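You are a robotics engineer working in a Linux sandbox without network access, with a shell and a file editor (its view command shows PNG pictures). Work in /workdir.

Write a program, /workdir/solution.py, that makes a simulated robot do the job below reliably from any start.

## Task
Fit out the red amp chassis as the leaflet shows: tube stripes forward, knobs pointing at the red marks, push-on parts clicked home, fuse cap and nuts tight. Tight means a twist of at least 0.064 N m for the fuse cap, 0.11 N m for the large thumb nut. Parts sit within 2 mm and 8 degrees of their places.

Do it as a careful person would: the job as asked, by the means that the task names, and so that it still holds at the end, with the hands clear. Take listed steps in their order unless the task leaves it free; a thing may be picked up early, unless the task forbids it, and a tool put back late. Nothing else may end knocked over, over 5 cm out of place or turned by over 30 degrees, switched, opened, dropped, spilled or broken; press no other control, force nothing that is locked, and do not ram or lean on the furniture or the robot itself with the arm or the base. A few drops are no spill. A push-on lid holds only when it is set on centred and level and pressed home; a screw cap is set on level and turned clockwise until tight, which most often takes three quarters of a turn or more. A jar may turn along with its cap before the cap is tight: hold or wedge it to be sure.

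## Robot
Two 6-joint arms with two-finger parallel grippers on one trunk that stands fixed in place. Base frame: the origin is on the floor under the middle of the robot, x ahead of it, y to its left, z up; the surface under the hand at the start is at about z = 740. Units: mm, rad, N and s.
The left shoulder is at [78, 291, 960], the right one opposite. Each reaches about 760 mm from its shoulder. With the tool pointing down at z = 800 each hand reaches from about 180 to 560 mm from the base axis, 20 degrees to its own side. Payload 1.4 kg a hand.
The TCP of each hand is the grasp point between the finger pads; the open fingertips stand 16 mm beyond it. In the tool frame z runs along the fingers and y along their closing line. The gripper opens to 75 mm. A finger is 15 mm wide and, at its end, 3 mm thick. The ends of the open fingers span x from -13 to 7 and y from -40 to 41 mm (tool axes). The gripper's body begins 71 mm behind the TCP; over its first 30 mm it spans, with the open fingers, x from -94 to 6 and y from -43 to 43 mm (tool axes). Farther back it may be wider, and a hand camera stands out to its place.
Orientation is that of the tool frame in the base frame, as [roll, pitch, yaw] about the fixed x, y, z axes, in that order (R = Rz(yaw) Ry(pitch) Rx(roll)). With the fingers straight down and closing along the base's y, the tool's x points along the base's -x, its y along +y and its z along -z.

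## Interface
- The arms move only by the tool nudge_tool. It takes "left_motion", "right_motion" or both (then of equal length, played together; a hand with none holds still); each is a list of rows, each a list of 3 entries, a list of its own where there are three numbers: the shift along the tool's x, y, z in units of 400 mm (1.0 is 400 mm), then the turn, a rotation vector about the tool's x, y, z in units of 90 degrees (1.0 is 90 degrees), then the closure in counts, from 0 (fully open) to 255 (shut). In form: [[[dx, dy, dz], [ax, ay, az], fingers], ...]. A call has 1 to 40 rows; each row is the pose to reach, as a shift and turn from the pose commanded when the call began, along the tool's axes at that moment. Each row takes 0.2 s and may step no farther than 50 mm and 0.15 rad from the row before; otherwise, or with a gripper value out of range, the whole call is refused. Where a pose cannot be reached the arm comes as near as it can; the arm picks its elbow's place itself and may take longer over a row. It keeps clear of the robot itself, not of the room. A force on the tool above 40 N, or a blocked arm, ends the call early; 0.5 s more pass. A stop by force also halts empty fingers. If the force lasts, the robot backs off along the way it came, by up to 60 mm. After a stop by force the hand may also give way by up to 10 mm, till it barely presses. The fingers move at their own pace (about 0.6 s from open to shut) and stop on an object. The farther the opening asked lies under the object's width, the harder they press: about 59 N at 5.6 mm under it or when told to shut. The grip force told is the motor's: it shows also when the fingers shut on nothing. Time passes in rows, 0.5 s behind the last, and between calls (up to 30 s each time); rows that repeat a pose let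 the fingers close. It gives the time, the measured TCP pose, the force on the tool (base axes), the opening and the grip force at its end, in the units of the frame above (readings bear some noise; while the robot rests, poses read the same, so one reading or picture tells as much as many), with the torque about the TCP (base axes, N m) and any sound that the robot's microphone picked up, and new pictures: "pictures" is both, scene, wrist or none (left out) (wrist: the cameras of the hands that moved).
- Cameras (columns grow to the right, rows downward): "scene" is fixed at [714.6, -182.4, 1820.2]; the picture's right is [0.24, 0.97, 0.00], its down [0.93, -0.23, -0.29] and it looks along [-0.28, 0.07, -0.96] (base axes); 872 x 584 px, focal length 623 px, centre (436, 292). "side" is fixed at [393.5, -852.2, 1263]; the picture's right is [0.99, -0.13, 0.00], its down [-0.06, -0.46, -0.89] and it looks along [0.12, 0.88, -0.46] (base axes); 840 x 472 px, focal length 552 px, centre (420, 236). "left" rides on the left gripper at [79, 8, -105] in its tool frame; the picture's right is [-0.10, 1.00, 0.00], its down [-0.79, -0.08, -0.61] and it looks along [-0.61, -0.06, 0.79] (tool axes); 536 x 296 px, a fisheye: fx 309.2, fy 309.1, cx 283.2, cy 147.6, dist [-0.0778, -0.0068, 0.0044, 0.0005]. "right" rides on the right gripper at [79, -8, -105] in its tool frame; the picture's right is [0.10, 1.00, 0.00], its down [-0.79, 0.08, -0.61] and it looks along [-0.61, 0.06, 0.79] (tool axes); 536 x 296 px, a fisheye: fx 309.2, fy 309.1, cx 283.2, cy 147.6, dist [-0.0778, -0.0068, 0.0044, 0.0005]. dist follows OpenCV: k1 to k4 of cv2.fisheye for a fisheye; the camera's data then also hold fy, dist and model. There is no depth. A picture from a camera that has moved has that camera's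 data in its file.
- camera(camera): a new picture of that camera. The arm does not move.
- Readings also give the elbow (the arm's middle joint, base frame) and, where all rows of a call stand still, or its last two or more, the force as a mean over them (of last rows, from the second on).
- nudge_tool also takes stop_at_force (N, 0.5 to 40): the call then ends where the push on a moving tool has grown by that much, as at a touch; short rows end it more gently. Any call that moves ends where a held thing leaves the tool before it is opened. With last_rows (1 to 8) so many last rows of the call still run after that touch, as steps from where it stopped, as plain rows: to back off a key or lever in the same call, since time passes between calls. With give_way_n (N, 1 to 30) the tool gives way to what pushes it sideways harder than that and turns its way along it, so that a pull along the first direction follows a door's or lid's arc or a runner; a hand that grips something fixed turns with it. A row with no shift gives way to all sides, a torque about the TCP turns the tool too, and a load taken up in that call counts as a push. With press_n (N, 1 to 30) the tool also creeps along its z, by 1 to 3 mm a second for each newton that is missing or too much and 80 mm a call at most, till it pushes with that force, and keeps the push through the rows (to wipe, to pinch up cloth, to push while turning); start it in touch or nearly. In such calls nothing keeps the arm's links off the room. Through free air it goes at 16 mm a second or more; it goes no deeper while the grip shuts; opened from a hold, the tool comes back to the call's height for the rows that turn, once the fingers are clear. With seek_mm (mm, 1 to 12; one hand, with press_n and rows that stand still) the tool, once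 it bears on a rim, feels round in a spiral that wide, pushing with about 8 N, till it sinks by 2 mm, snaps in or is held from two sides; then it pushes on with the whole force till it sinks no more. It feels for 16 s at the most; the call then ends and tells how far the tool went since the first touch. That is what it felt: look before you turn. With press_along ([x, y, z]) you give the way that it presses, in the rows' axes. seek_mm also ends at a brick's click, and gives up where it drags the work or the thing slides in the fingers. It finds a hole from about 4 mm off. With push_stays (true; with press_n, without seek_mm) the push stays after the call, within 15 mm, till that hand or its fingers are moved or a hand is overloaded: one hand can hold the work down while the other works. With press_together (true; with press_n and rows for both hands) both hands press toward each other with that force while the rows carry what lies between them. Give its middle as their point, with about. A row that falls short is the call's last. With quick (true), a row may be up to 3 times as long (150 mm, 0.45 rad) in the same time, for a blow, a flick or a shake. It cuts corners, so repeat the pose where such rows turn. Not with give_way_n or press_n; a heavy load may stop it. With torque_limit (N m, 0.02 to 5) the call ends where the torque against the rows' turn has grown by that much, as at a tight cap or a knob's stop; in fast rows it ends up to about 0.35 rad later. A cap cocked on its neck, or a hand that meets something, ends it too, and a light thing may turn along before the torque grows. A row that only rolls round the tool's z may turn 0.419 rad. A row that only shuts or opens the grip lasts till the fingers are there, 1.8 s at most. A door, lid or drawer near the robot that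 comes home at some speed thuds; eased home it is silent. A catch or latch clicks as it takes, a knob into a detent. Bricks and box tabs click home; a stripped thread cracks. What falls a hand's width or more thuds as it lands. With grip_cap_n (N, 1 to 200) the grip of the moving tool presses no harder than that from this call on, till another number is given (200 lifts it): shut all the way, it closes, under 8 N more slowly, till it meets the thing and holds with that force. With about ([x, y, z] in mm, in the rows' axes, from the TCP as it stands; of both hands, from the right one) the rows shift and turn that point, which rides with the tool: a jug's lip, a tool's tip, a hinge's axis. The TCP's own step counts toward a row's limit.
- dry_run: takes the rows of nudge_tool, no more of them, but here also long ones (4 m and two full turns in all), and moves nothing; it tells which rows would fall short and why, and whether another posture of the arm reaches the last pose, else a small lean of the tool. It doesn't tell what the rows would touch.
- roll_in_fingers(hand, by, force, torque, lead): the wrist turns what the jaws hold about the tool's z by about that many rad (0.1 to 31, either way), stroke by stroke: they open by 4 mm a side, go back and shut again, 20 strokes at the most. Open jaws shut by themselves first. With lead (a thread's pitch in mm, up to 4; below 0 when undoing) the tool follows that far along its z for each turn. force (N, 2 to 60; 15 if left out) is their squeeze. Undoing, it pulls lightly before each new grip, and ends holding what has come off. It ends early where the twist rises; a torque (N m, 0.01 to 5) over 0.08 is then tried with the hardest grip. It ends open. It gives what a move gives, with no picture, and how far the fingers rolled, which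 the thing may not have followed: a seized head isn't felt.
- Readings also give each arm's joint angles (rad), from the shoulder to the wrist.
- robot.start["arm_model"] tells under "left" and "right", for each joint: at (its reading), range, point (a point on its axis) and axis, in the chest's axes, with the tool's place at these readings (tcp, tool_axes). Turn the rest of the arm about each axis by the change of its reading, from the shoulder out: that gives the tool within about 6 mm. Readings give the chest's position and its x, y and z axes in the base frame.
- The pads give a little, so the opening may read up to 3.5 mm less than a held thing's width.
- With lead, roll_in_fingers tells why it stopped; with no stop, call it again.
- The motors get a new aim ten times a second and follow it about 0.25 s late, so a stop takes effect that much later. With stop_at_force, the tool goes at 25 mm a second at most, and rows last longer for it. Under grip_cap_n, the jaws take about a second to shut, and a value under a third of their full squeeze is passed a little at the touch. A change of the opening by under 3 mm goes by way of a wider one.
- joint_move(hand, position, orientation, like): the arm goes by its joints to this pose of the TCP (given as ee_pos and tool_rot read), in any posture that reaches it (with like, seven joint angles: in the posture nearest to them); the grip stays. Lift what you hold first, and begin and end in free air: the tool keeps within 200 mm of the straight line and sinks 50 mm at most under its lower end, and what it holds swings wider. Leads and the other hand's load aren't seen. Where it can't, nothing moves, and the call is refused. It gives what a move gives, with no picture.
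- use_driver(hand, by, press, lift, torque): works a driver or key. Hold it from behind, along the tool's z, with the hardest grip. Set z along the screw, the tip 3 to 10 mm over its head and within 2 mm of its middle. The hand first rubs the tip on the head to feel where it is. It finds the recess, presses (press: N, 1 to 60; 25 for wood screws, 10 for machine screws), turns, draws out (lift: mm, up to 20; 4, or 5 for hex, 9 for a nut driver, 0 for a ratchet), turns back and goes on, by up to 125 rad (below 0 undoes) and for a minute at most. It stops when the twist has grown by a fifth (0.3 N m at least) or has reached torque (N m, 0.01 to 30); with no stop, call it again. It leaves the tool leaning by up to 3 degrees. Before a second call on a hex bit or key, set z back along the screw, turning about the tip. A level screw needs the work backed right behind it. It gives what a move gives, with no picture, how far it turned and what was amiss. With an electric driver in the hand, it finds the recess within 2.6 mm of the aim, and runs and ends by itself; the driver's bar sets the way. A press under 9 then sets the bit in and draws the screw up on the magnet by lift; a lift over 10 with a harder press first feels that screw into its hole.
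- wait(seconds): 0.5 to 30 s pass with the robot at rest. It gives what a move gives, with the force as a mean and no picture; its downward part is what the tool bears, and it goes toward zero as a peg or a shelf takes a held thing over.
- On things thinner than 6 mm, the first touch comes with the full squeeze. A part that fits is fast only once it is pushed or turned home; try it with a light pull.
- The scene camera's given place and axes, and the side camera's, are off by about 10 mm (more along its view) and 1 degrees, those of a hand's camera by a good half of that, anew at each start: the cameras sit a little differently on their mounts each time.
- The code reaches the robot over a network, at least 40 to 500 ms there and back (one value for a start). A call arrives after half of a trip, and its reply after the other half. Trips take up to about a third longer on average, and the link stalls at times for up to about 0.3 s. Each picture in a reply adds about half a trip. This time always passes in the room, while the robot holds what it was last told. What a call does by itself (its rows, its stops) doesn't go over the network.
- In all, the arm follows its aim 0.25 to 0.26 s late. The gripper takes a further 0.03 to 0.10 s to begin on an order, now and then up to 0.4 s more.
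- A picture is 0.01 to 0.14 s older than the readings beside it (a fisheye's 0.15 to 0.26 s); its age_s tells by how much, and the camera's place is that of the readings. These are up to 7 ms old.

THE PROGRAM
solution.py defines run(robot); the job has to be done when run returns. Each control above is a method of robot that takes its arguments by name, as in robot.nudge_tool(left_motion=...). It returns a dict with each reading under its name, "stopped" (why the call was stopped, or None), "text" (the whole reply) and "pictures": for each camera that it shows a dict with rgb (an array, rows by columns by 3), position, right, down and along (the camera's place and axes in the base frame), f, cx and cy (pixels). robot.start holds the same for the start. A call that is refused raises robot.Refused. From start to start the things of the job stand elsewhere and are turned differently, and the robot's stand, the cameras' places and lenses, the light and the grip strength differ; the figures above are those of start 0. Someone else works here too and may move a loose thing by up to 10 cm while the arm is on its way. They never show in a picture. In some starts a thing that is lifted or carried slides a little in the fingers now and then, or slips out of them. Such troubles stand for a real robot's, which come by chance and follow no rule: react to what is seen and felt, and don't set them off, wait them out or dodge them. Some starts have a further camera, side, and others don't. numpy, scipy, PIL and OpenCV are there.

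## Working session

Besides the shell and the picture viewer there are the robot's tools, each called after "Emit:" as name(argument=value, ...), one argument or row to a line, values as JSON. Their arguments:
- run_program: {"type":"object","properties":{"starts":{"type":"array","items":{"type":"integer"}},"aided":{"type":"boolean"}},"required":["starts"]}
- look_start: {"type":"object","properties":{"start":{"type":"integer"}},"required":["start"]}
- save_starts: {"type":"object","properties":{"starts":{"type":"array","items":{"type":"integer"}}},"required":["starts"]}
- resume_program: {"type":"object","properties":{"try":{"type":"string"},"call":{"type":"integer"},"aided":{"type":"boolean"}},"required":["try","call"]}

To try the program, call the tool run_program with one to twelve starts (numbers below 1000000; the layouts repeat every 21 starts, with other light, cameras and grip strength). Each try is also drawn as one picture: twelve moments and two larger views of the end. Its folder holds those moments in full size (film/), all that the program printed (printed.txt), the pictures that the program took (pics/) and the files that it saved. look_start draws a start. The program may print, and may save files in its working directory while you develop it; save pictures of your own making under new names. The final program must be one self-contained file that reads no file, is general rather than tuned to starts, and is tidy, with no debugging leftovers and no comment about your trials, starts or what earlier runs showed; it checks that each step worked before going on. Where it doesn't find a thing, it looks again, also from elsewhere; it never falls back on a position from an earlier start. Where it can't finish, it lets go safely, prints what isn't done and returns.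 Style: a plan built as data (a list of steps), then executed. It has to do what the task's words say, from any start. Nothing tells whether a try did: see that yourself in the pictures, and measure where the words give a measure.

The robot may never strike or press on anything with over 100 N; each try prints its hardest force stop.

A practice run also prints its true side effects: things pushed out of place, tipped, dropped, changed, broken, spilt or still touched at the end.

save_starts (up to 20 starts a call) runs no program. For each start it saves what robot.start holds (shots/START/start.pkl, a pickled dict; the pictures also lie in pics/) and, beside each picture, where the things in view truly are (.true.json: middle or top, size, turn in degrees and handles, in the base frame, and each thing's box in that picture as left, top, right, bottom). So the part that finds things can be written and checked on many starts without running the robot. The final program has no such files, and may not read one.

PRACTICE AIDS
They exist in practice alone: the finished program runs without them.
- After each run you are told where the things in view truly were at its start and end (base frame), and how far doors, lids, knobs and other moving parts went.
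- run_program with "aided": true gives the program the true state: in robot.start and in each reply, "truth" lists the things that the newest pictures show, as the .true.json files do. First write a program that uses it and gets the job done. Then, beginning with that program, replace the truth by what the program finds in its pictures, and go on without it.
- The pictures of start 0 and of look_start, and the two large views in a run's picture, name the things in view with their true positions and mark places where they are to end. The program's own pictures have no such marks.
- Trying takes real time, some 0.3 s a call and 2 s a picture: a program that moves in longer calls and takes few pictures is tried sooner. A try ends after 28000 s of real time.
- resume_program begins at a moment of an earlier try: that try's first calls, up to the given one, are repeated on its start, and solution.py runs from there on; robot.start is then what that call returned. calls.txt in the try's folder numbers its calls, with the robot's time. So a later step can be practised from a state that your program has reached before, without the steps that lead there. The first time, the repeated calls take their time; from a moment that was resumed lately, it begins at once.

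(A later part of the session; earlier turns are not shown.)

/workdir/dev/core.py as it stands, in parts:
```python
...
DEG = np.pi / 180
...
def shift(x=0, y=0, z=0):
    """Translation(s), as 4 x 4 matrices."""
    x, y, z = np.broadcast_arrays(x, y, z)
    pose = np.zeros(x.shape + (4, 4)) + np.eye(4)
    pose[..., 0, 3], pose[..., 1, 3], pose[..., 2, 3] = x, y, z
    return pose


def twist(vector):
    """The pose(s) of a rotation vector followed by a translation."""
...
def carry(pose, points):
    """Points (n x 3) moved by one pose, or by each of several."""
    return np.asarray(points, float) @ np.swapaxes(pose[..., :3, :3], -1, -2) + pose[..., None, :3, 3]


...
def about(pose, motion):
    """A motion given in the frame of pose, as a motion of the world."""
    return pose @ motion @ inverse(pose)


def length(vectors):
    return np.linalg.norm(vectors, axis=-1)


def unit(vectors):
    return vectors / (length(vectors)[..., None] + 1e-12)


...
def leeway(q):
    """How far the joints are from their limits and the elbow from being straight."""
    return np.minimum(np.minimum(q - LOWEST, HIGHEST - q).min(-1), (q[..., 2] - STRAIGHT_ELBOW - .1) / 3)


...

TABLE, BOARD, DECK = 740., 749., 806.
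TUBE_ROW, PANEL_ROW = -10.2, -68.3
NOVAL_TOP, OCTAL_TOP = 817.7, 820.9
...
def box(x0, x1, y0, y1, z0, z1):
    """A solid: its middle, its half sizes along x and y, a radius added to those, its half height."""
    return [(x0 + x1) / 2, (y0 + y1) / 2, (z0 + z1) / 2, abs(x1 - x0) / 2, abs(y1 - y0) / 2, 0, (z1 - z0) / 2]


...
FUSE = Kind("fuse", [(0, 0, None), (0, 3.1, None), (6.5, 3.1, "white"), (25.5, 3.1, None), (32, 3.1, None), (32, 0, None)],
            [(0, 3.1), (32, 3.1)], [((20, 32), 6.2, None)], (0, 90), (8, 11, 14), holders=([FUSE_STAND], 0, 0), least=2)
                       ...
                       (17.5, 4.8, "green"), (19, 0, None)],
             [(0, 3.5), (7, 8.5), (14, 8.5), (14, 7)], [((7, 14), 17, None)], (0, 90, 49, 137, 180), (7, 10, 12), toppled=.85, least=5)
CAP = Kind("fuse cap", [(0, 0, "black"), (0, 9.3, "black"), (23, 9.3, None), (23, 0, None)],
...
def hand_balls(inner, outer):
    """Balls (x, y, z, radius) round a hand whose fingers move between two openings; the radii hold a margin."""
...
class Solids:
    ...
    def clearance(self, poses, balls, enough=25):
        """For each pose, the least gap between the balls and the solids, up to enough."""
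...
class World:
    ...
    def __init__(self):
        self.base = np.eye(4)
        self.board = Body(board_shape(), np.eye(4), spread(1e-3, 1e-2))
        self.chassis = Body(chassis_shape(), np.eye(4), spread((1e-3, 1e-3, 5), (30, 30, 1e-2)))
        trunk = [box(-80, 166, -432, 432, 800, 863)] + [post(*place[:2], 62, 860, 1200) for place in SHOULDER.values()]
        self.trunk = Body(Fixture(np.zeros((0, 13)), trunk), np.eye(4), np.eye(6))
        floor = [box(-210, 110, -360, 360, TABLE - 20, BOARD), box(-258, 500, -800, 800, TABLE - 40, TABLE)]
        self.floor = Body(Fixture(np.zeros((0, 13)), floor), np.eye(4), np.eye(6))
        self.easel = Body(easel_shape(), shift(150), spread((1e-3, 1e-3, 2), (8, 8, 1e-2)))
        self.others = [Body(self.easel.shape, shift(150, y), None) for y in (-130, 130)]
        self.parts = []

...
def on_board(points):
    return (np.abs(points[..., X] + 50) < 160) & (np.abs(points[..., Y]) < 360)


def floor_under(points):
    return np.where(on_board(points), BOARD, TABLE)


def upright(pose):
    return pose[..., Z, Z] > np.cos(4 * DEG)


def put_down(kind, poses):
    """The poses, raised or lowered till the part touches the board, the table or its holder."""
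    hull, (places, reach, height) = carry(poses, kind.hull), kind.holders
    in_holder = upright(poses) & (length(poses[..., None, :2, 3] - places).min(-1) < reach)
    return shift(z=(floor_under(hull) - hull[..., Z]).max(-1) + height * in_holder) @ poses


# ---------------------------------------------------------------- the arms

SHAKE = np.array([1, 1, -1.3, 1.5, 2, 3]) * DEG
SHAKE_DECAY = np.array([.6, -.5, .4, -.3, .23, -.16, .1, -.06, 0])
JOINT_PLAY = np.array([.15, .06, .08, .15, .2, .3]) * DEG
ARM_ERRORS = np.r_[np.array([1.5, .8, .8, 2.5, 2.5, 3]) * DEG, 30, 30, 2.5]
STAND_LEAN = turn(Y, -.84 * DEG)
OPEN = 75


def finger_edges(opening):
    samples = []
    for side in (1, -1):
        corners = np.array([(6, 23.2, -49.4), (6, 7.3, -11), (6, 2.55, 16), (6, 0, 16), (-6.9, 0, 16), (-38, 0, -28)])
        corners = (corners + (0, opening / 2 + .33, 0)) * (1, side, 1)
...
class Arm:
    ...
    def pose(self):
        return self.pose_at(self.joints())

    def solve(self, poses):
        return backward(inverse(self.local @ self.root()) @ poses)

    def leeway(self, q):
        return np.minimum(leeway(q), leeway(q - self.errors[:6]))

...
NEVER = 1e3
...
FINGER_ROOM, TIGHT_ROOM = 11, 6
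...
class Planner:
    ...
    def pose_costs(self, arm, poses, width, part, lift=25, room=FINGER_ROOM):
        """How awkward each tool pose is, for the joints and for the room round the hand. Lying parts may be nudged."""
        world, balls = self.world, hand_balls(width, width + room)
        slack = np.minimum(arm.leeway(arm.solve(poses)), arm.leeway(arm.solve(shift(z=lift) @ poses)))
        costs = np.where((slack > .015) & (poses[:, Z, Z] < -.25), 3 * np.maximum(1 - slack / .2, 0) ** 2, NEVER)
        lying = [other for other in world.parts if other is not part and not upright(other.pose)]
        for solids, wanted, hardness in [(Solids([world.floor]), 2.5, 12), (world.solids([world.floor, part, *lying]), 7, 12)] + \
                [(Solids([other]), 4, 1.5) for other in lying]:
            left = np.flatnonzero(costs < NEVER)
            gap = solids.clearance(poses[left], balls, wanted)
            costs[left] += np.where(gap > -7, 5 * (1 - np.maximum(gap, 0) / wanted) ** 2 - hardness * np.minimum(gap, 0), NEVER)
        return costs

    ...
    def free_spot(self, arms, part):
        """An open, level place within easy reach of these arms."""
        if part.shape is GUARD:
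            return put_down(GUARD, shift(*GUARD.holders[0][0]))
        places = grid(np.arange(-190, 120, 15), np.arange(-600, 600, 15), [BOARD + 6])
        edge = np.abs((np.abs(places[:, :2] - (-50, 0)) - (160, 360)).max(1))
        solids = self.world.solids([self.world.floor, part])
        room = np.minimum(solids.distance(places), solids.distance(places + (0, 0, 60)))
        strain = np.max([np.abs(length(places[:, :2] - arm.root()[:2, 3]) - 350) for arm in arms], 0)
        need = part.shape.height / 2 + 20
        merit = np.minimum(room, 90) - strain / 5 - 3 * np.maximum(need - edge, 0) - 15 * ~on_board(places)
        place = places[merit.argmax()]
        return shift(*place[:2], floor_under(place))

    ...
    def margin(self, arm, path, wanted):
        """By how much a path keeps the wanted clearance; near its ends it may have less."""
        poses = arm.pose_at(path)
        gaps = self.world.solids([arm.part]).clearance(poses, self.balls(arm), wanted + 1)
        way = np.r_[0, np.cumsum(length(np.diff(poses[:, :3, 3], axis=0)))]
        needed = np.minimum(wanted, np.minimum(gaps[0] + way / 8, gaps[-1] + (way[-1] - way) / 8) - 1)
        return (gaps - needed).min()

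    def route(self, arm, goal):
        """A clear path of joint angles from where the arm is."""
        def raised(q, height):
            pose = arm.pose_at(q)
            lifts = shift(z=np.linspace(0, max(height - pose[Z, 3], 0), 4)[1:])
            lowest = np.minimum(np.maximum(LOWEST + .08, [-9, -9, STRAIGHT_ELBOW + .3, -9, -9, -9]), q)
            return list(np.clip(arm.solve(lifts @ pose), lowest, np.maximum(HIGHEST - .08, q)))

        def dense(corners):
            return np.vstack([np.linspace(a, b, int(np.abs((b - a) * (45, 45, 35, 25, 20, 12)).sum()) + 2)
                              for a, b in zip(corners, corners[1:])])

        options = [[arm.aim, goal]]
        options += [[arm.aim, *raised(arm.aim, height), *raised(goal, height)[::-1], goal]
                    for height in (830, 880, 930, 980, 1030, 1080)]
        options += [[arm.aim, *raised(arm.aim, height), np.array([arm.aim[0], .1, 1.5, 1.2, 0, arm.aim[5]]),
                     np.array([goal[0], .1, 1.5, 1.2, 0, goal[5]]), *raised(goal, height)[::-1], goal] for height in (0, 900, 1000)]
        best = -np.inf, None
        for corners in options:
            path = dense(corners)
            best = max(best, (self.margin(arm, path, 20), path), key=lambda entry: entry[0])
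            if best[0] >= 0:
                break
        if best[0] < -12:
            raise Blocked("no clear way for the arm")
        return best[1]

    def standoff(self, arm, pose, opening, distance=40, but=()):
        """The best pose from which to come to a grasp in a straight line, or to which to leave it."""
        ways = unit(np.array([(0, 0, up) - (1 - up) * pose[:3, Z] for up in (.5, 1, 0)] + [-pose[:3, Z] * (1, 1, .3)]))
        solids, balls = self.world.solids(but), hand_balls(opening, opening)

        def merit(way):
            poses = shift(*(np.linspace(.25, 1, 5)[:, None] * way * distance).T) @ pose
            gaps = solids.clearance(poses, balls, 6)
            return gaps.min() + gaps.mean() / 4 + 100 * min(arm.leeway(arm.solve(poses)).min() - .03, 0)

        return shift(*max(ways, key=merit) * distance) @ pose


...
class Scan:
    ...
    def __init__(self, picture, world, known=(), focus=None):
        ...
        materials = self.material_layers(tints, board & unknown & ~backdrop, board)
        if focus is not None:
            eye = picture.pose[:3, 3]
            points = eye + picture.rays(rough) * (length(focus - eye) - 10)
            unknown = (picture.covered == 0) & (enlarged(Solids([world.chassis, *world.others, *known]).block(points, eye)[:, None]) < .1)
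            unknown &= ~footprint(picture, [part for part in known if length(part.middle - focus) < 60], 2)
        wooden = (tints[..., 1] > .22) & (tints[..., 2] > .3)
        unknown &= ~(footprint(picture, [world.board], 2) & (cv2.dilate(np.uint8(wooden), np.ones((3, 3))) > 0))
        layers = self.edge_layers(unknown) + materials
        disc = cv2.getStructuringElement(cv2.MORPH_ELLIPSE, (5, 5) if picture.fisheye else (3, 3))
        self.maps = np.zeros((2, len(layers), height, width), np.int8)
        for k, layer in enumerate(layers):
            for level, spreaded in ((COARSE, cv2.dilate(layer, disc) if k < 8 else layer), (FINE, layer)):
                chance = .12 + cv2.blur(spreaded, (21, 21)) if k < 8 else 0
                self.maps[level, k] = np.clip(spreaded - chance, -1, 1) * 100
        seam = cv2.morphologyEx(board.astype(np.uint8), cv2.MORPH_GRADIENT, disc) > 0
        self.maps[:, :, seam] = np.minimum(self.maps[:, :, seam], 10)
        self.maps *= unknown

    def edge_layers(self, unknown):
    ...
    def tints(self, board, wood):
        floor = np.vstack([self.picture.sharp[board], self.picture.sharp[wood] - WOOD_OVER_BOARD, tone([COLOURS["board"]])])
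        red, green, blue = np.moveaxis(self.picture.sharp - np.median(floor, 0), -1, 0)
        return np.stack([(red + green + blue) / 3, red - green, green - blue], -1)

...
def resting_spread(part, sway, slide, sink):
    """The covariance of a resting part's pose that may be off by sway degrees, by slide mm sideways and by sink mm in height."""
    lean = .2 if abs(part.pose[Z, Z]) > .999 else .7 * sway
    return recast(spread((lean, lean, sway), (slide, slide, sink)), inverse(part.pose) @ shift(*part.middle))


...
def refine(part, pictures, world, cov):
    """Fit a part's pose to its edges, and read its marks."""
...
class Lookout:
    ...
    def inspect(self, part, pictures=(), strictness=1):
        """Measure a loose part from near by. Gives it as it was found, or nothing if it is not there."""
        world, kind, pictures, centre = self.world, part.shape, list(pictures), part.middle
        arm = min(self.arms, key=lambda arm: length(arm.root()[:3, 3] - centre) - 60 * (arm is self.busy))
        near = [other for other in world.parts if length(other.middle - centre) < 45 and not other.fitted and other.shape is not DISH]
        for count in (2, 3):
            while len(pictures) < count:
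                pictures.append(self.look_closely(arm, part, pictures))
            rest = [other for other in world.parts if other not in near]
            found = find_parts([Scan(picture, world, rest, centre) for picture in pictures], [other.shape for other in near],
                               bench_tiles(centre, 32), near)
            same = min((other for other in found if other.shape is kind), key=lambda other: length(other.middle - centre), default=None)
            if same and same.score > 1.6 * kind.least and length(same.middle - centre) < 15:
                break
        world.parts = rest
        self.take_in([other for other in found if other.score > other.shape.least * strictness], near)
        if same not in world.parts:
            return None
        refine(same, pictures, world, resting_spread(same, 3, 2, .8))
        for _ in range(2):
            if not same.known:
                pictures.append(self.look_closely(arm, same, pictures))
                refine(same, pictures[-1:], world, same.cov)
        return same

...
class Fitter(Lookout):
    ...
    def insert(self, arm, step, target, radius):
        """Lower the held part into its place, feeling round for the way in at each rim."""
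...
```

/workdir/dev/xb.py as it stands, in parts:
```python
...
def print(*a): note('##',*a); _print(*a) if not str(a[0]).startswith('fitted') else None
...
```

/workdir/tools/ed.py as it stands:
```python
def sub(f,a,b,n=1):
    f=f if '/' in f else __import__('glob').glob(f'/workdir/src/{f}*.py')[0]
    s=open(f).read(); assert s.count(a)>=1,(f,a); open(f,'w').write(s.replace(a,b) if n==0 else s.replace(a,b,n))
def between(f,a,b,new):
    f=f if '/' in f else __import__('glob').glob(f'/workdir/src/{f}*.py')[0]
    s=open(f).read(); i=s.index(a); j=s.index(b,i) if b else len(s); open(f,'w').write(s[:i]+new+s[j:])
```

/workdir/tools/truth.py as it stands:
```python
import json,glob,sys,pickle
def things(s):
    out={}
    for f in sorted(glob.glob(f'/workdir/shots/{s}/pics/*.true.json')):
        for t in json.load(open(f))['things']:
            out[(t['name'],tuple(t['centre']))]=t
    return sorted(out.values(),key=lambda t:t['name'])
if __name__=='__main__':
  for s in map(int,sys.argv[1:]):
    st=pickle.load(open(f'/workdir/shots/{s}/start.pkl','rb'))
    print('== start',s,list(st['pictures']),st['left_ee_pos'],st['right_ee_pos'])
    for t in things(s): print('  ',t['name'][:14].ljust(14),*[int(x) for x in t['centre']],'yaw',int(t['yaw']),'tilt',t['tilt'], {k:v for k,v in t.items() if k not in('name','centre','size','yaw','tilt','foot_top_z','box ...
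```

```bash
cd /workdir && cat dev/xb.py dev/x12.py dev/s1.py dev/mock.py; grep -n "^def \|^class \|    def " src/p1_geometry.py src/p2_pictures.py; cat dev/lg.py
```

```text
# ---- logging harness (practice only)
import os, pickle, time, sys, traceback, fcntl
np.set_printoptions(suppress=True, precision=1, linewidth=200)
NAMES={'small pre':PREAMP,'black power':POWER,'brown rect':RECTIFIER,'tube shield':SHIELD,'pointer':KNOB,'ceramic':FUSE,'green pilot':JEWEL,'fuse cap':CAP,'large thumb':NUT,'tube guard':GUARD}
def kind_of(name): return next((v for k,v in NAMES.items() if name.startswith(k)),None)
def startno(): return int(re.search(r'start(\d+)',os.getcwd()).group(1))
def tpose(t,c):
    k=kind_of(t['name']); return shift(*(np.array(t['centre'])-c))@turn(Z,(t['yaw']+90)*DEG)@turn(Y,t['tilt']*DEG*(t['tilt']>4))@shift(z=-k.height/2)
ROBOT=None
def stack():
    f=sys._getframe(2); names=[]
    while f:
        n=f.f_code.co_name
        if n in('run','_run'): break
        if n not in('wrapper','call','<lambda>','<listcomp>','<genexpr>','send','take','picture'): names.append(n)
        f=f.f_back
    return names[::-1]
def note(*a):
    R=ROBOT; R.trace.write('%4d %4.0fs '%(R.n,R.last['time_s'])+' '.join(('%.2f'%x if isinstance(x,(float,np.floating)) else str(x)) for x in a)+'\n'); R.trace.flush()
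class Logged:
    """robot wrapper that keeps every picture with the readings and the truth"""
    def __init__(s,robot):
        global ROBOT; ROBOT=s
        s.r=robot; s.start=robot.start; s.Refused=robot.Refused; s.last=robot.start; s.truth=robot.start.get('truth') or []; s.n=0; s.entry=None; s.count=0
        g=[t for t in s.truth if t['name']=='tube guard']; s.c=np.r_[g[0]['centre'][:2],0]+(167,0,0) if g else np.zeros(3)
        s.trace=open('trace.txt','w'); s.file=open('log.pkl','wb'); s.calls=open('moves.txt','w')
    def __getattr__(s,name):
        def call(**k):
            r=getattr(s.r,name)(**k); s.n+=1
            if name=='camera':
                s.flush(); s.truth=r.get('truth') or []; s.count+=1
                s.entry=dict(i=s.count-1,cam=k['camera'],tag='/'.join(stack()),pic=dict(r['pictures'][k['camera']]),n=s.n,c=s.c,read={a:b for a,b in s.last.items() if a not in('pictures','text','truth','arm_model')},truth=s.truth)
            elif name!='dry_run':
                s.last=r; h='left' if 'left_motion' in k or k.get('hand')=='left' else 'right'; heard=re.findall(r'heard:[^\n]*',r['text'])
                s.calls.write('%d %.0f %s %s rows%d pos%s F%s T%s open%.1f grip%.0f %s %s\n'%(s.n,r['time_s'],h[0],'/'.join(stack()[-3:]),len(k.get(h+'_motion',[])),r[h+'_ee_pos'],r[h+'_ft_force'],r[h+'_wrist_torque'],r[h+'_opening'],r[h+'_finger_force'],heard or '',r['stopped'] or '')); s.calls.flush()
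                if heard or r['stopped']: note('   !!','/'.join(stack()[-3:]),heard,r['stopped'] or '')
            return r
        return call
    def flush(s):
        if s.entry: pickle.dump(s.entry,s.file); s.file.flush(); s.entry=None
def told(pose,kind):
    m=carry(pose,[kind.middle])[0]; return '%s%s t%.0f y%.0f'%(kind.name,m,np.arccos(np.clip(pose[Z,Z],-1,1))/DEG,heading(pose,X if abs(pose[Z,Z])>.9 else Z)/DEG)
def versus(part):
    R=ROBOT; T=[t for t in R.truth if kind_of(t['name']) is part.shape]; s=told(part.pose,part.shape)+(' p%.2f/%.2f'%(part.within(22),part.within(5)) if len(part.odds)>1 else '')
    if not T: return s
    t=min(T,key=lambda t:length(np.array(t['centre'])-R.c-part.middle))
    return s+' | true-est %s t%.0f y%.0f'%(np.array(t['centre'])-R.c-part.middle,t['tilt'],wrapped((t['yaw']+90)*DEG)/DEG)
def after(owner,name):
    def deco(f):
        old=getattr(owner,name) if owner else globals()[name]
        def wrapper(*a,**k):
            r=old(*a,**k)
            try: f(r,*a,**k)
            except Exception: note('LOGGER',traceback.format_exc())
            return r
        setattr(owner,name,wrapper) if owner else globals().__setitem__(name,wrapper)
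    return deco
@after(Lookout,'look')
def _(p,s,arm):
    w=s.world; p.i=ROBOT.entry['i']; ROBOT.entry.update(M=p.pose,cov=p.cov,guess=p.guess,covered=np.packbits(p.covered),mount=arm.mount,held=arm.held,holding=arm.part and w.parts.index(arm.part),chassis=w.chassis.pose,easel=w.easel.pose,base=w.base,errors=arm.errors,
        parts=[(b.shape.name,b.pose,b.fitted) for b in w.parts]); d=untwist(inverse(p.guess)@p.pose)
    note('  pic',p.i,arm.hand,'/'.join(ROBOT.entry['tag'].split('/')[-3:-1]),'moved %.1fdeg %.1fmm'%(length(d[:3])/DEG,length(d[3:])),'chassis',w.chassis.pose[:2,3],'%.1f'%(heading(w.chassis.pose)/DEG))
@after(Lookout,'overview')
def _(p,s,*a,**k): ROBOT.entry.update(M=p.pose,cov=p.cov,chassis=s.world.chassis.pose); note('  pic',ROBOT.entry['i'],'overview')
@after(Lookout,'sort_out')
def _(r,s,*a): note('sorted; missing',[k.name for k in s.missing()],'; '.join('%s %.0f'%(told(p.pose,p.shape),p.score) for p in s.world.parts if not p.fitted))
@after(Lookout,'inspect')
def _(r,s,part,*a): note('inspected',told(part.pose,part.shape),'->',r and versus(r)+' score %.0f'%r.score)
@after(None,'best_near')
def _(r,scans,kind,pose,cov): d=untwist(inverse(pose)@r[0]); note('    near',stack()[-2],kind.name,'score %.1f'%r[1],d[:3]/DEG,d[3:])
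@after(None,'refine')
def _(r,part,*a): note('    refined',stack()[-2],versus(part))
def shown(m,arm): 
    return '%s cost %.1f final %s width %.0f'%(m.arm.hand,m.cost,m.final,m.width)+(' tool pitch %.0f'%(np.arccos(-(m.target@m.grasp)[Z,Z])/DEG)+' to '+str(m.target[:3,3])+' t%.0f'%(np.arccos(np.clip(m.target[Z,Z],-1,1))/DEG) if m.target is not None else ' FETCH')
@after(Planner,'plan_pick')
def _(m,s,part,goal): note('plan pick',shown(m,None),'grasp at',m.grasp[:3,3],'pick pitch %.0f'%(np.arccos(-(part.pose@m.grasp)[Z,Z])/DEG))
@after(Planner,'plan_carry')
def _(m,s,*a): note('plan carry',shown(m,None))
@after(Fitter,'look_at_held')
def _(r,s,arm,*a): note('   held',arm.held[:3,3],'axis',arm.held[:3,Z]*100,'open %.1f'%arm.opening)
@after(Arm,'shut')
def _(r,arm,f): stack()[-1]=='screw' or note('   shut %.0f N open %.1f'%(f,arm.opening))
@after(Arm,'settle')
def _(r,arm,pose,*a,**k): d=untwist(inverse(arm.pose())@pose); note('   settled',stack()[-1],'%.1fdeg'%(length(d[:3])/DEG),(pose-arm.pose())[:3,3])
@after(Fitter,'height')
def _(r,s,arm,step): note('   height',stack()[-1],float(r),'xy',(arm.pose()@arm.held-s.seat(step))[:2,3])
@after(Fitter,'play')
def _(r,*a): note('   play',float(r))
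@after(Arm,'press')
def _(r,arm,rows,point,force):
    d=untwist(inverse(arm.pose())@arm.pose_at(arm.aim)); R=arm.reading
    note('   press',force,'origin',(arm.pose()@arm.held)[:3,3] if arm.part and len(rows)<3 else '','z %.1f'%arm.pose()[Z,3],'lag %.1f'%((arm.pose()[:3,:3]@d[:3])[Z]/DEG),'T %.3f'%R[arm.hand+'_wrist_torque'][Z],'open %.1f grip %.0f'%(arm.opening,R[arm.hand+'_finger_force']),'rows',len(rows))
def locked(f):
    def wrapper(*a,**k):
        with open('/tmp/heavy%d.lock'%(startno()%2),'w') as lock:
            fcntl.flock(lock,fcntl.LOCK_EX); return f(*a,**k)
    return wrapper
Lookout.sort_out=locked(Lookout.sort_out)
_print=print
def print(*a): note('##',*a); _print(*a) if not str(a[0]).startswith('fitted') else None
def report(t0):
    import resource; ROBOT.flush(); _print('cpu %.0f s, %d pictures, %d calls, %.0f s, %d MB'%(time.process_time()-t0,ROBOT.count,ROBOT.n,ROBOT.last['time_s'],resource.getrusage(0).ru_maxrss/1000))
_run=run
def run(robot):
    t0=time.process_time()
    try: _run(Logged(robot))
    finally: report(t0)
# subsets of the plan, going on after failures
def run(robot):
    t0=time.process_time(); R=Logged(robot); F=Fitter(R,[s.kind for s in PLAN]); done=[]
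    try:
        F.begin()
        for k in SUBSETS.get(startno(),range(len(PLAN))):
            step=PLAN[k]; note('==== step',k,step.name)
            try: F.fit(step); done.append(k); note('fitted')
            except Exception as e:
                print('FAILED',step.name,repr(e)); note(traceback.format_exc())
                try: F.finish()
                except Exception: note(traceback.format_exc())
        F.finish(); F.overview()
    except Exception as e: print('ENDED',repr(e)); note(traceback.format_exc())
    finally: _print('done',done); report(t0)
SUBSETS={}
SUBSETS={105:[0,1,2,3],106:[4,5,6],107:[7,8,9],111:[10,11,12],112:[13,14,15],124:[13,14,12],108:[0,2,4],123:[7,11,5]}
"""kinematics-only stand-in with faked perception results, to catch Python errors: python3 mock.py START [steps]"""
import sys,os,pickle,copy; sys.path.insert(0,'/workdir/tools')
from truth import things
n=int(sys.argv[1]); os.makedirs(f'/tmp/m_start{n}',exist_ok=True); os.chdir(f'/tmp/m_start{n}')
exec(compile(open('/workdir/solution.py').read(),'/workdir/solution.py','exec'))
class Robot:
    class Refused(Exception): pass
    def __init__(s,n):
        s.start=pickle.load(open(f'/workdir/shots/{n%21}/start.pkl','rb')); s.start['truth']=things(n%21); s.r={k:v for k,v in s.start.items() if k!='pictures'}; s.r['stopped']=None; s.r['text']='heard: snap'
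        s.M={h:framed(Rotation.from_euler('xyz',s.r[h+'_tool_rot']).as_matrix(),s.r[h+'_ee_pos']) for h in SIDE}; s.n=0; s.seen=set(); s.k=0
    def nudge_tool(s,**k):
        for h in SIDE:
            rows=k.get(h+'_motion')
            if not rows: continue
            assert 1<=len(rows)<=40; P=np.eye(4)
            for d,a,g in rows:
                E=twist(np.r_[np.array(a)*np.pi/2,np.array(d)*400]); F=untwist(inverse(P)@E); P=E
                assert length(F[3:])<=50 and length(F[:3])<=.15 and 0<=g<=255 and type(g) is int,'row'
            s.M[h]=s.M[h]@E; s.r[h+'_ee_pos']=s.M[h][:3,3].round(1).tolist(); s.r[h+'_tool_rot']=Rotation.from_matrix(s.M[h][:3,:3]).as_euler('xyz').tolist(); s.r[h+'_opening']=75*(1-g/255) if g<255 else GRIPPED[0]; s.r['time_s']+=.7+.2*len(rows)
            s.k=s.k+1 if 'screw' in stack() else 0; s.r[h+'_wrist_torque']=[0,0,.3*(s.k>30)]; s.r['text']='heard: snap'*('push_home' in stack())
            if leeway(backward(shift(*-SHOULDER[h])@s.M[h]))<-.02: _print('MOCK unreachable',h,s.M[h][:3,3].round(),stack())
        return dict(s.r)
    def wait(s,**k): return dict(s.r)
    joint_move=roll_in_fingers=wait
    def camera(s,camera):
        p=dict(s.start['pictures'][camera])
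        if camera in SIDE:
            C=s.M[camera]@CAMERA[camera]; p.update(position=C[:3,3],right=C[:3,0],down=C[:3,1],along=C[:3,2])
            if s.r[camera+'_opening']<70 or camera in s.seen: p['rgb']=(p['rgb']*0+100+np.random.randint(0,3,p['rgb'].shape)).astype(np.uint8)
            s.seen.add(camera); s.r['time_s']+=1.2
        return dict(pictures={camera:p},truth=s.start['truth'],text='',stopped=None)
GRIPPED=[0]
_fp,_bn,_rf,_cal,_pick,_play,_height=find_parts,best_near,refine,Lookout.calibrate,Fitter.pick,Fitter.play,Fitter.height
def find_parts(scans,wanted,tiles,guesses=()):
    if len(tiles)<50: _fp(scans,wanted,tiles,guesses); return [Part(g.shape,g.pose,None,50) for g in guesses]
    out=[Part(kind_of(t['name']),put_down(kind_of(t['name']),tpose(t,ROBOT.c)),None,50) for t in ROBOT.truth if kind_of(t['name'])]
    for k,xy in (NUT,(-170,-330)),(FUSE,FUSE_STAND):
        if sum(p.shape is k for p in out)<wanted.count(k): out.append(Part(k,put_down(k,shift(*xy)),None,50))
    return out
def best_near(scans,kind,pose,cov): _bn(scans,kind,pose,cov); return pose,50
def refine(part,pics,world,cov):
    pose=part.pose; _rf(part,pics,world,cov); part.pose=pose; part.odds=part.odds*0; part.odds[0]=20
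def calibrate(s,arm):
    try: return _cal(s,arm)
    except Lost: arm.sightings=[0]*3; arm.learn=lambda p:None; arm.errors_cov*=1e-3; return [s.look(arm)]*2
def pick(s,part,move,lift): GRIPPED[0]=move.width-1; return _pick(s,part,move,lift)
Lookout.calibrate,Fitter.pick,Fitter.play=calibrate,pick,lambda *a:_play(*a)*0
if len(sys.argv)>2: SUBSETS[n]=eval(sys.argv[2])
run(Robot(n))
src/p1_geometry.py:21:class Trouble(Exception):
src/p1_geometry.py:25:class Lost(Exception):
src/p1_geometry.py:29:class Blocked(Trouble):
src/p1_geometry.py:35:def turn(axis, angle):
src/p1_geometry.py:47:def shift(x=0, y=0, z=0):
src/p1_geometry.py:55:def twist(vector):
src/p1_geometry.py:64:def untwist(pose):
src/p1_geometry.py:68:def inverse(pose):
src/p1_geometry.py:76:def carry(pose, points):
src/p1_geometry.py:81:def framed(axes, place):
src/p1_geometry.py:89:def about(pose, motion):
src/p1_geometry.py:94:def length(vectors):
src/p1_geometry.py:98:def unit(vectors):
src/p1_geometry.py:102:def wrapped(angle):
src/p1_geometry.py:106:def heading(pose, axis=X):
src/p1_geometry.py:110:def spread(turn_xyz, shift_xyz):
src/p1_geometry.py:115:def recast(cov, frame):
src/p1_geometry.py:135:def joint_frames(q):
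src/p1_geometry.py:143:def forward(q):
src/p1_geometry.py:148:def backward(pose):
src/p1_geometry.py:164:def leeway(q):
src/p1_geometry.py:169:def joint_torques(q, point, force):
src/p1_geometry.py:175:def sag(q):
src/p1_geometry.py:180:def pointing(place, yaw, pitch):
src/p2_pictures.py:10:def tone(rgb):
src/p2_pictures.py:14:def edges(points, tangent, inward, inside=None, outside=None, width=0):
src/p2_pictures.py:24:def straight(start, end, inward, inside=None, outside=None, step=8, width=0):
src/p2_pictures.py:30:def spokes(count, first=0):
src/p2_pictures.py:35:def circle(centre, radius, inside=None, outside=None, count=20):
src/p2_pictures.py:40:def sample(image, pixels):
src/p2_pictures.py:49:class Picture:
src/p2_pictures.py:52:    def __init__(self, data):
src/p2_pictures.py:61:    def assume(self, pose, cov):
src/p2_pictures.py:64:    def shrunk(self, factor):
src/p2_pictures.py:72:    def project(self, points):
src/p2_pictures.py:80:    def bending(self, angle):
src/p2_pictures.py:83:    def pixels(self, points):
src/p2_pictures.py:86:    def rays(self, pixels):
src/p2_pictures.py:96:    def hits(self, pixels, height):
src/p2_pictures.py:100:    def shows(self, pixels):
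src/p2_pictures.py:105:    def trace(self, samples, seen):
src/p2_pictures.py:113:    def match(self, samples, seen, reach):
src/p2_pictures.py:134:    def agreement(self, samples, seen):
src/p2_pictures.py:142:    def evidence(self):
src/p2_pictures.py:151:class Body:
src/p2_pictures.py:158:def adjust(picture, bodies, reaches=(6, 4, 3, 2, 2), hidden=None):
src/p2_pictures.py:203:def grid(*axes):
src/p2_pictures.py:207:def aim_roughly(picture, bodies, swing, roll):
src/p2_pictures.py:221:def slide_roughly(pictures, body, reach, swing, step):
import sys,pickle,glob; sys.path.insert(0,'/workdir/dev')
from core import *
np.set_printoptions(suppress=True, precision=1, linewidth=200)
NAMES={'small pre':PREAMP,'black power':POWER,'brown rect':RECTIFIER,'tube shield':SHIELD,'pointer':KNOB,'ceramic':FUSE,'green pilot':JEWEL,'fuse cap':CAP,'large thumb':NUT,'tube guard':GUARD}
KINDS={k.name:k for k in [*NAMES.values(),DISH]}
def kind_of(name): return next((v for k,v in NAMES.items() if name.startswith(k)),None)
def entries(run,start):
    with open('/workdir/runs/%03d_start%d/log.pkl'%(int(run),int(start)),'rb') as f:
        while True:
            try: yield pickle.load(f)
            except (EOFError,pickle.UnpicklingError): return
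def picture(e):
    p=Picture(e['pic']); p.assume(e['M'],e['cov'])
    if 'covered' in e: p.covered=np.unpackbits(e['covered'])[:p.covered.size].reshape(p.covered.shape)
    return p
def world_of(e):
    w=World(); w.chassis.pose=e['chassis']; w.easel.pose=e['easel']; w.others=[w.easel]; w.base=w.trunk.pose=e['base']
    for n,p,f in e['parts']: w.parts.append(Part(KINDS[n],p,None,20,f))
    return w
def true_near(e,kind,place):
    T=[t for t in e['truth'] if kind_of(t['name']) is kind]
    return min(T,key=lambda t:length(np.array(t['centre'])-e['c']-place),default=None)
def sheet(images,out,cols=3,scale=1,labels=None):
    ims=[cv2.resize(np.ascontiguousarray(i),None,fx=scale,fy=scale,interpolation=cv2.INTER_CUBIC) for i in images]; h=max(i.shape[0] for i in ims); w=max(i.shape[1] for i in ims)
    S=np.zeros((h*((len(ims)-1)//cols+1),w*cols,3),np.uint8)
    for k,i in enumerate(ims):
        if labels: cv2.putText(i,str(labels[k]),(3,14),0,.5,(255,0,0),1)
        S[k//cols*h:k//cols*h+i.shape[0],k%cols*w:k%cols*w+i.shape[1]]=i
    cv2.imwrite('/workdir/v/'+out,S[...,::-1])
```

```bash
cd /workdir && cat tools/ed.py tools/build.py tools/tr.sh && sed -n 1,34p src/p1_geometry.py && sed -n 118,182p src/p1_geometry.py && python3 - <<'E'
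import sys; sys.path.insert(0,'tools')
from truth import things
import numpy as np
P={}
for s in range(21):
    T=things(s); g=[t for t in T if t['name']=='tube guard'][0]; c=np.r_[g['centre'][:2],0]+(167,0,0)
    for t in T: P.setdefault(t['name'][:14],[]).append(np.r_[np.array(t['centre'])-c,t['tilt']])
np.set_printoptions(suppress=True,precision=0)
for k,v in P.items(): v=np.array(v); print(k,len(v),v.min(0),v.max(0),(v[:,3]>10).sum())
E
```

```text
def sub(f,a,b,n=1):
    f=f if '/' in f else __import__('glob').glob(f'/workdir/src/{f}*.py')[0]
    s=open(f).read(); assert s.count(a)>=1,(f,a); open(f,'w').write(s.replace(a,b) if n==0 else s.replace(a,b,n))
def between(f,a,b,new):
    f=f if '/' in f else __import__('glob').glob(f'/workdir/src/{f}*.py')[0]
    s=open(f).read(); i=s.index(a); j=s.index(b,i) if b else len(s); open(f,'w').write(s[:i]+new+s[j:])
"""build.py [extra.py]: concatenate src/p*.py (+ an experiment) into solution.py"""
import glob,sys
parts=[open(f).read().rstrip('\n') for f in sorted(glob.glob('/workdir/src/p*.py'))]
open('/workdir/dev/core.py','w').write('\n\n\n'.join(parts)+'\n')
parts+=[open(f).read().rstrip('\n') for f in sys.argv[1:]]
open('/workdir/solution.py','w').write('\n\n\n'.join(parts)+'\n')
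# tr.sh RUN START from to [pattern to keep] : lines of a trace between two call numbers
awk -v a=$3 -v b=$4 '$1+0>=a && $1+0<=b' /workdir/runs/$1_start$2/trace.txt | grep -E "${5:-##|====|plan pick|inspected|height|play|press|!!|refined (hover|fit .*none)|fitted}" | sed -E 's/ +/ /g; s/\[ /[/g; s/ \]/]/g; s/ chassis \[.*$//; s/ (tube|pilot)//g; s/moved //; s/^ ([0-9]+) [0-9]+s/\1/; s/inspected .* -> /insp /; s/true-est //; s/ grasp at \[[^]]*\]//; s/width [0-9]+ //; s/heard: //; s/lag -?0\.[0-9] //' | cut -c1-${6:-150}
"""Fit out the amp chassis as its leaflet shows.

The world frame is that of the grey board (x away from the robot, y to its left, z as in the
base frame). Every part has its origin under its middle, z along its axis and, when it is
fitted, the axes of the chassis. Units are mm, rad and N.
"""
import copy
import re
from dataclasses import dataclass, field

import cv2
import numpy as np
from scipy.ndimage import gaussian_filter
from scipy.optimize import least_squares
from scipy.spatial.transform import Rotation

DEG = np.pi / 180
X, Y, Z = 0, 1, 2


class Trouble(Exception):
    """A step did not work and may be tried again."""


class Lost(Exception):
    """The job cannot go on."""


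class Blocked(Trouble):
    """There is no clear way for the arm."""


# ---------------------------------------------------------------- poses and kinematics

    lever[3:, :3] = np.cross(np.eye(3), frame[:3, 3])
    change = lever @ np.kron(np.eye(2), frame[:3, :3])
    return change @ cov @ change.T


SIDE = {"left": 1, "right": -1}
SHOULDER = {hand: np.array([60., 300 * side, 960]) for hand, side in SIDE.items()}
LINKS = [(Z, (0, 0, 0)), (Y, (20, 0, 0)), (Y, (0, 0, 264)), (Y, (-60, 0, 245)), (X, (0, 0, 73.8)), (Z, (0, 0, 0))]
FLANGE = np.array([44, 0, 166.6])
LOWEST = np.array([-2.5, -1.5, 0.04, -1.535, -1.535, -2.059])
HIGHEST = np.array([2.5, 2.05, 3.0, 1.535, 1.535, 2.059])
STRAIGHT_ELBOW = np.arctan2(60, 245)
STIFFNESS = np.array([80, 80, 80, 10, 10, 10]) * 1000.
GIVE = np.array([0, .09, .1, .38, .79, 0]) * DEG / 100
DOWN = np.diag([-1., 1, -1, 1])


def joint_frames(q):
    frames, pose = [], np.eye(4)
    for k, (axis, place) in enumerate(LINKS):
        pose = pose @ shift(*place) @ turn(axis, q[..., k])
        frames.append(pose)
    return frames


def forward(q):
    """The tool's pose(s) from the shoulder."""
    return joint_frames(np.asarray(q, float))[-1] @ shift(*FLANGE)


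def backward(pose):
    """The joint angles for tool pose(s) from the shoulder; out of reach, the elbow is straight."""
    wrist = pose[..., :3, 3] - pose[..., :3, :3] @ FLANGE
    swing = np.arctan2(wrist[..., 1], wrist[..., 0])
    axes = turn(Z, -swing) @ pose
    pitch = np.arctan2(axes[..., 0, 2], axes[..., 2, 2]) % (2 * np.pi)
    out = np.hypot(wrist[..., 0], wrist[..., 1]) - 20 - 73.8 * np.sin(pitch)
    up = wrist[..., 2] - 73.8 * np.cos(pitch)
    forearm = np.hypot(245, 60)
    bend = np.arccos(np.clip((out ** 2 + up ** 2 - 264 ** 2 - forearm ** 2) / (2 * 264 * forearm), -1, 1))
    lean = np.arctan2(out, up) - np.arctan2(forearm * np.sin(bend), 264 + forearm * np.cos(bend))
    elbow = bend + STRAIGHT_ELBOW
    return np.stack([swing, lean, elbow, pitch - lean - elbow, np.arcsin(np.clip(-axes[..., 1, 2], -1, 1)),
                     np.arctan2(axes[..., 1, 0], axes[..., 1, 1])], -1)


def leeway(q):
    """How far the joints are from their limits and the elbow from being straight."""
    return np.minimum(np.minimum(q - LOWEST, HIGHEST - q).min(-1), (q[..., 2] - STRAIGHT_ELBOW - .1) / 3)


def joint_torques(q, point, force):
    """The joint torques that press with a force at a point, both from the shoulder."""
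    return np.stack([(np.cross(point - frame[..., :3, 3], force) * frame[..., :3, axis]).sum(-1)
                     for frame, (axis, _) in zip(joint_frames(q), LINKS)], -1)


def sag(q):
    """How far the hand's weight bends each joint beyond its reading."""
    return GIVE * joint_torques(q, carry(joint_frames(q)[-1], [(0, 0, 70)])[..., 0, :], (0, 0, -1))


def pointing(place, yaw, pitch):
    """The tool pose(s) at a place, with the fingers swung forward from straight down."""
    return shift(*place) @ turn(Z, yaw) @ turn(Y, -np.asarray(pitch)) @ DOWN
amp chassis 21 [ -2.   0. 841.   0.] [  0.  32. 841.   0.] 0
black power tu 42 [ -22. -438.  755.    0.] [ 183. -155.  794.  101.] 13
brown rectifie 21 [-139. -461.  758.    0.] [  78. -236.  792.  102.] 20
ceramic fuse 20 [ -25. -235.  765.    0.] [ -25. -235.  765.    0.] 0
fuse cap 21 [-148. -291.  760.    0.] [ -57. -185.  760.    0.] 0
green pilot je 21 [-207. -465.  748.    0.] [ 160. -156.  758.  180.] 5
large thumb nu 22 [-230. -260.  745.    0.] [-104. -143.  754.    0.] 0
pointer knob 63 [-244.  174.  749.    0.] [-44. 452. 759. 110.] 5
small preamp t 42 [-20. 200. 759.   0.] [ 72. 402. 780.  90.] 4
tube guard 21 [-167.    0.  766.    0.] [-167.    0.  766.    0.] 0
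tube shield 42 [-227.   11.  754.    0.] [177. 418. 782.  90.] 6
```

View /workdir/shots/1/pics/000_scene.png

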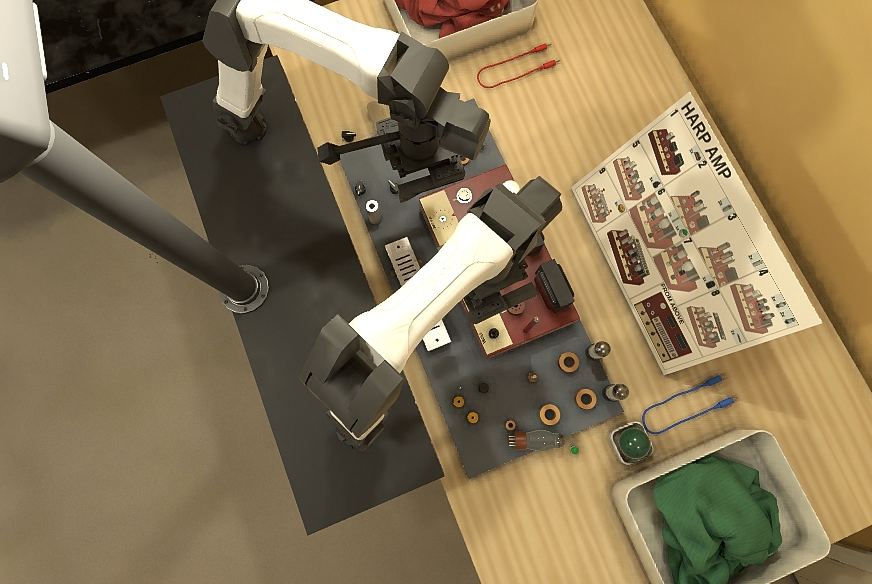

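```bash
cd /workdir && cp -r src dev/src_015 && PYTHONPATH=tools python3 - <<'E'
from ed import *
# ---- shapes
sub('p3','[((7, 14), 17, None)], (0, 90, 49, 137, 180), (7, 10, 12), toppled=.85, least=5)',
 '[((7, 14), 17, None), ((10, 14), 17, None)], (0, 90, 49, 137, 180), (8, 11, 13), toppled=.85, least=5)')
# ---- world
between('p4','def put_down',None,'''def put_down(kind, poses):
    """The poses, raised or lowered till the part touches the board, the table or its holder."""
    hull, (places, reach, height) = carry(poses, kind.hull), kind.holders
    in_holder = upright(poses) & (length(poses[..., None, :2, 3] - places).min(-1) < reach)
    return shift(z=(floor_under(hull) - hull[..., Z]).max(-1) + height * in_holder) @ poses


def tilt_of(pose):
    return np.arccos(np.clip(pose[..., Z, Z], -1, 1))


def levelled(kind, pose):
    """A round part that lies nearly as it would on a flat floor, and has one under it, is taken to lie just so."""
    off = kind.tilts[:2][-1] * DEG - tilt_of(pose)
    if kind.block or abs(off) > 7 * DEG:
        return pose
    swing = twist(np.r_[off * unit(np.cross((0, 0, 1), pose[:3, Z])), 0, 0, 0])
    flat = put_down(kind, about(shift(*carry(pose, [kind.middle])[0]), swing) @ pose)
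    belly = carry(flat, kind.hull[length(kind.hull[:, :2]) > .8 * kind.radius])
    return flat if np.ptp(floor_under(belly)) == 0 else pose
''')
# ---- planning
sub('p6','''3 * np.maximum(1 - slack / .2, 0) ** 2, NEVER)''','''3 * np.maximum(1 - slack / .2, 0) ** 2 + 6 * np.maximum(1 - slack / .08, 0), NEVER)''')
sub('p6','np.arange(-600, 600, 15)','np.arange(-465, 466, 15)')
sub('p6','- 15 * ~on_board(places)','- (NEVER if part.shape is FUSE else 25) * ~on_board(places)')
sub('p6','''        """By how much a path keeps the wanted clearance; near its ends it may have less."""''','''        """The least share of the wanted clearance that a path has to spare; near its ends less is wanted."""''')
sub('p6','return (gaps - needed).min()','return ((gaps - needed) / np.maximum(needed, 5)).min()')
sub('p6','if best[0] < -12:','if best[0] < -.6:')
between('p6','    def standoff',None,'''    def standoff(self, arm, pose, opening):
        """The best pose from which to come to a grasp in a straight line, or to which to leave it."""
        ways = unit(np.array([(0, 0, up) - (1 - up) * pose[:3, Z] for up in (.5, 1, 0)] + [-pose[:3, Z] * (1, 1, .3)]))
        distances = np.arange(10, 101, 10)
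        poses = shift(*(ways[:, None] * distances[:, None]).reshape(-1, 3).T) @ pose
        gaps = self.world.solids().clearance(poses, hand_balls(opening, opening), 16).reshape(len(ways), -1)
        strain = 100 * np.maximum(.03 - arm.leeway(arm.solve(poses)), 0).reshape(gaps.shape)
        merit = np.minimum.accumulate(np.minimum(gaps, 6) - strain, 1) + gaps / 2 - distances / 40 - NEVER * (distances < 40)
        return poses[merit.argmax()]

    def widest(self, arm, part, width):
        """How far the fingers may open to let go of a part."""
        openings = np.minimum(width + np.array([22, 15, FINGER_ROOM, TIGHT_ROOM + 1]), OPEN)
        solids = self.world.solids([part])
        gaps = np.array([solids.clearance(arm.pose()[None], hand_balls(opening, opening), 4)[0] for opening in openings])
        return openings[np.argmax(gaps > gaps[-1] - .5)]
''')
# ---- finding
sub('p7','''        layers = self.edge_layers(unknown) + materials
''','''        leads = (tints[..., 1] > 1) | (tints[..., 1:] < -.2).all(-1)
        unknown &= ~(wood & (cv2.dilate(np.uint8(leads), np.ones((5, 5))) > 0))
        layers = self.edge_layers(unknown) + materials
''')
sub('p7','''seam = cv2.morphologyEx(board.astype(np.uint8), cv2.MORPH_GRADIENT, disc) > 0''','''seam = cv2.morphologyEx(np.uint8(board | (floor[..., X] < TABLE_EDGE)), cv2.MORPH_GRADIENT, disc) > 0''')
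sub('p3','TABLE, BOARD, DECK = 740., 749., 806.','TABLE, BOARD, DECK = 740., 749., 806.\nTABLE_EDGE = -258')
sub('p4','box(-258, 500,','box(TABLE_EDGE, 500,')
sub('p7','''    lean = .2 if abs(part.pose[Z, Z]) > .999 else .7 * sway''','''    lean = .2 if abs(part.pose[Z, Z]) > .999 or levelled(part.shape, part.pose) is not part.pose else .7 * sway''')
sub('p7','''    """The covariance of a resting part's pose''','''    """The covariance of a resting part's pose''')
sub('p8','''        refine(same, pictures, world, resting_spread(same, 3, 2, .8))''','''        same.pose = levelled(kind, same.pose)
        refine(same, pictures, world, resting_spread(same, 3, 2, .8))''')
E
sed -n 49,63p src/p2_pictures.py; python3 tools/build.py; cat dev/t6.py | head -40
```

```text
class Picture:
    """One picture, its lens and the present estimate of its camera's pose."""

    def __init__(self, data):
        self.rgb, self.focal, self.fisheye = data["rgb"], data["f"], list(data.get("dist", []))
        self.centre = np.array([data["cx"], data["cy"]])
        self.told = framed(np.transpose([data["right"], data["down"], data["along"]]), data["position"])
        self.size = np.array(self.rgb.shape[1::-1])
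        self.sharp = cv2.GaussianBlur(tone(self.rgb), (0, 0), .6)
        self.covered = np.zeros(self.rgb.shape[:2], np.uint8)
        self.assume(self.told, spread(1, 12))

    def assume(self, pose, cov):
        self.pose, self.cov = self.guess, self.guess_cov = pose, cov

from t5 import *
R=pickle.load(open('/tmp/close.pkl','rb')); tot=0
for name,k in KN.items():
    X_=[r for r in R if r[1]==name and r[3]]
    if not X_: continue
    ok=[r for r in X_ if length(r[3]['d'])<4]; D=np.array([r[3]['d'] for r in ok]); miss=[r[0] for r in R if r[1]==name and not r[3]]
    print('==',name,len(X_),'missed',miss,'score',np.percentile([r[2] for r in X_],[0,10,50]).round(),'d',D.mean(0).round(1),D.std(0).round(1),'fit',np.percentile([sum(g for _,g in r[3]['fits'])/(1+sum(c for c,_ in r[3]['fits'])) for r in X_],[0,10,50]),'t%.1f'%np.mean([r[3]['time'] for r in X_]))
    s=b_=''; tot+=len(miss)
    for n,_,sc,e,t in X_:
        pose=e['pose']; tilt=np.arccos(pose[2,2].clip(-1,1))/DEG; dy=wrapped(heading(pose)-(t['yaw']+90)*DEG)/DEG
        if length(e["d"])>3.5 or abs(tilt-t['tilt'])>6 or (k is KNOB and t['tilt']<3 and abs(dy)>6): tot+=1; b_+=f" {n}.{e['i'][0]}:s{sc:.0f},d{length(e['d']):.0f}"+(f",t{tilt:.0f}/{t['tilt']}" if abs(tilt-t['tilt'])>6 else '')+(f",y{dy:.0f}" if k is KNOB else '')
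        if e['odds'] is not None:
            o=e['odds'].sum(0); b=o.argmax()
            if k is SHIELD: s+=f" {n}:{o.round()}" if t['tilt']>3 or o[0]<o[1]+4 else ''
            elif t['tilt']<3: s+=f" {o[b]:.0f}/{wrapped((dy+3*b)*DEG)/DEG:.0f}"+(f"({n}.{e['i'][0]})" if o[b]>1 and abs(wrapped((dy+3*b)*DEG))>.12 else '')
            else: s+=f" L{o[b]:.0f}"
    if b_: print('   BAD',b_)
    if s and len(sys.argv)>1: print('  marks',s)
print('total',tot)
```

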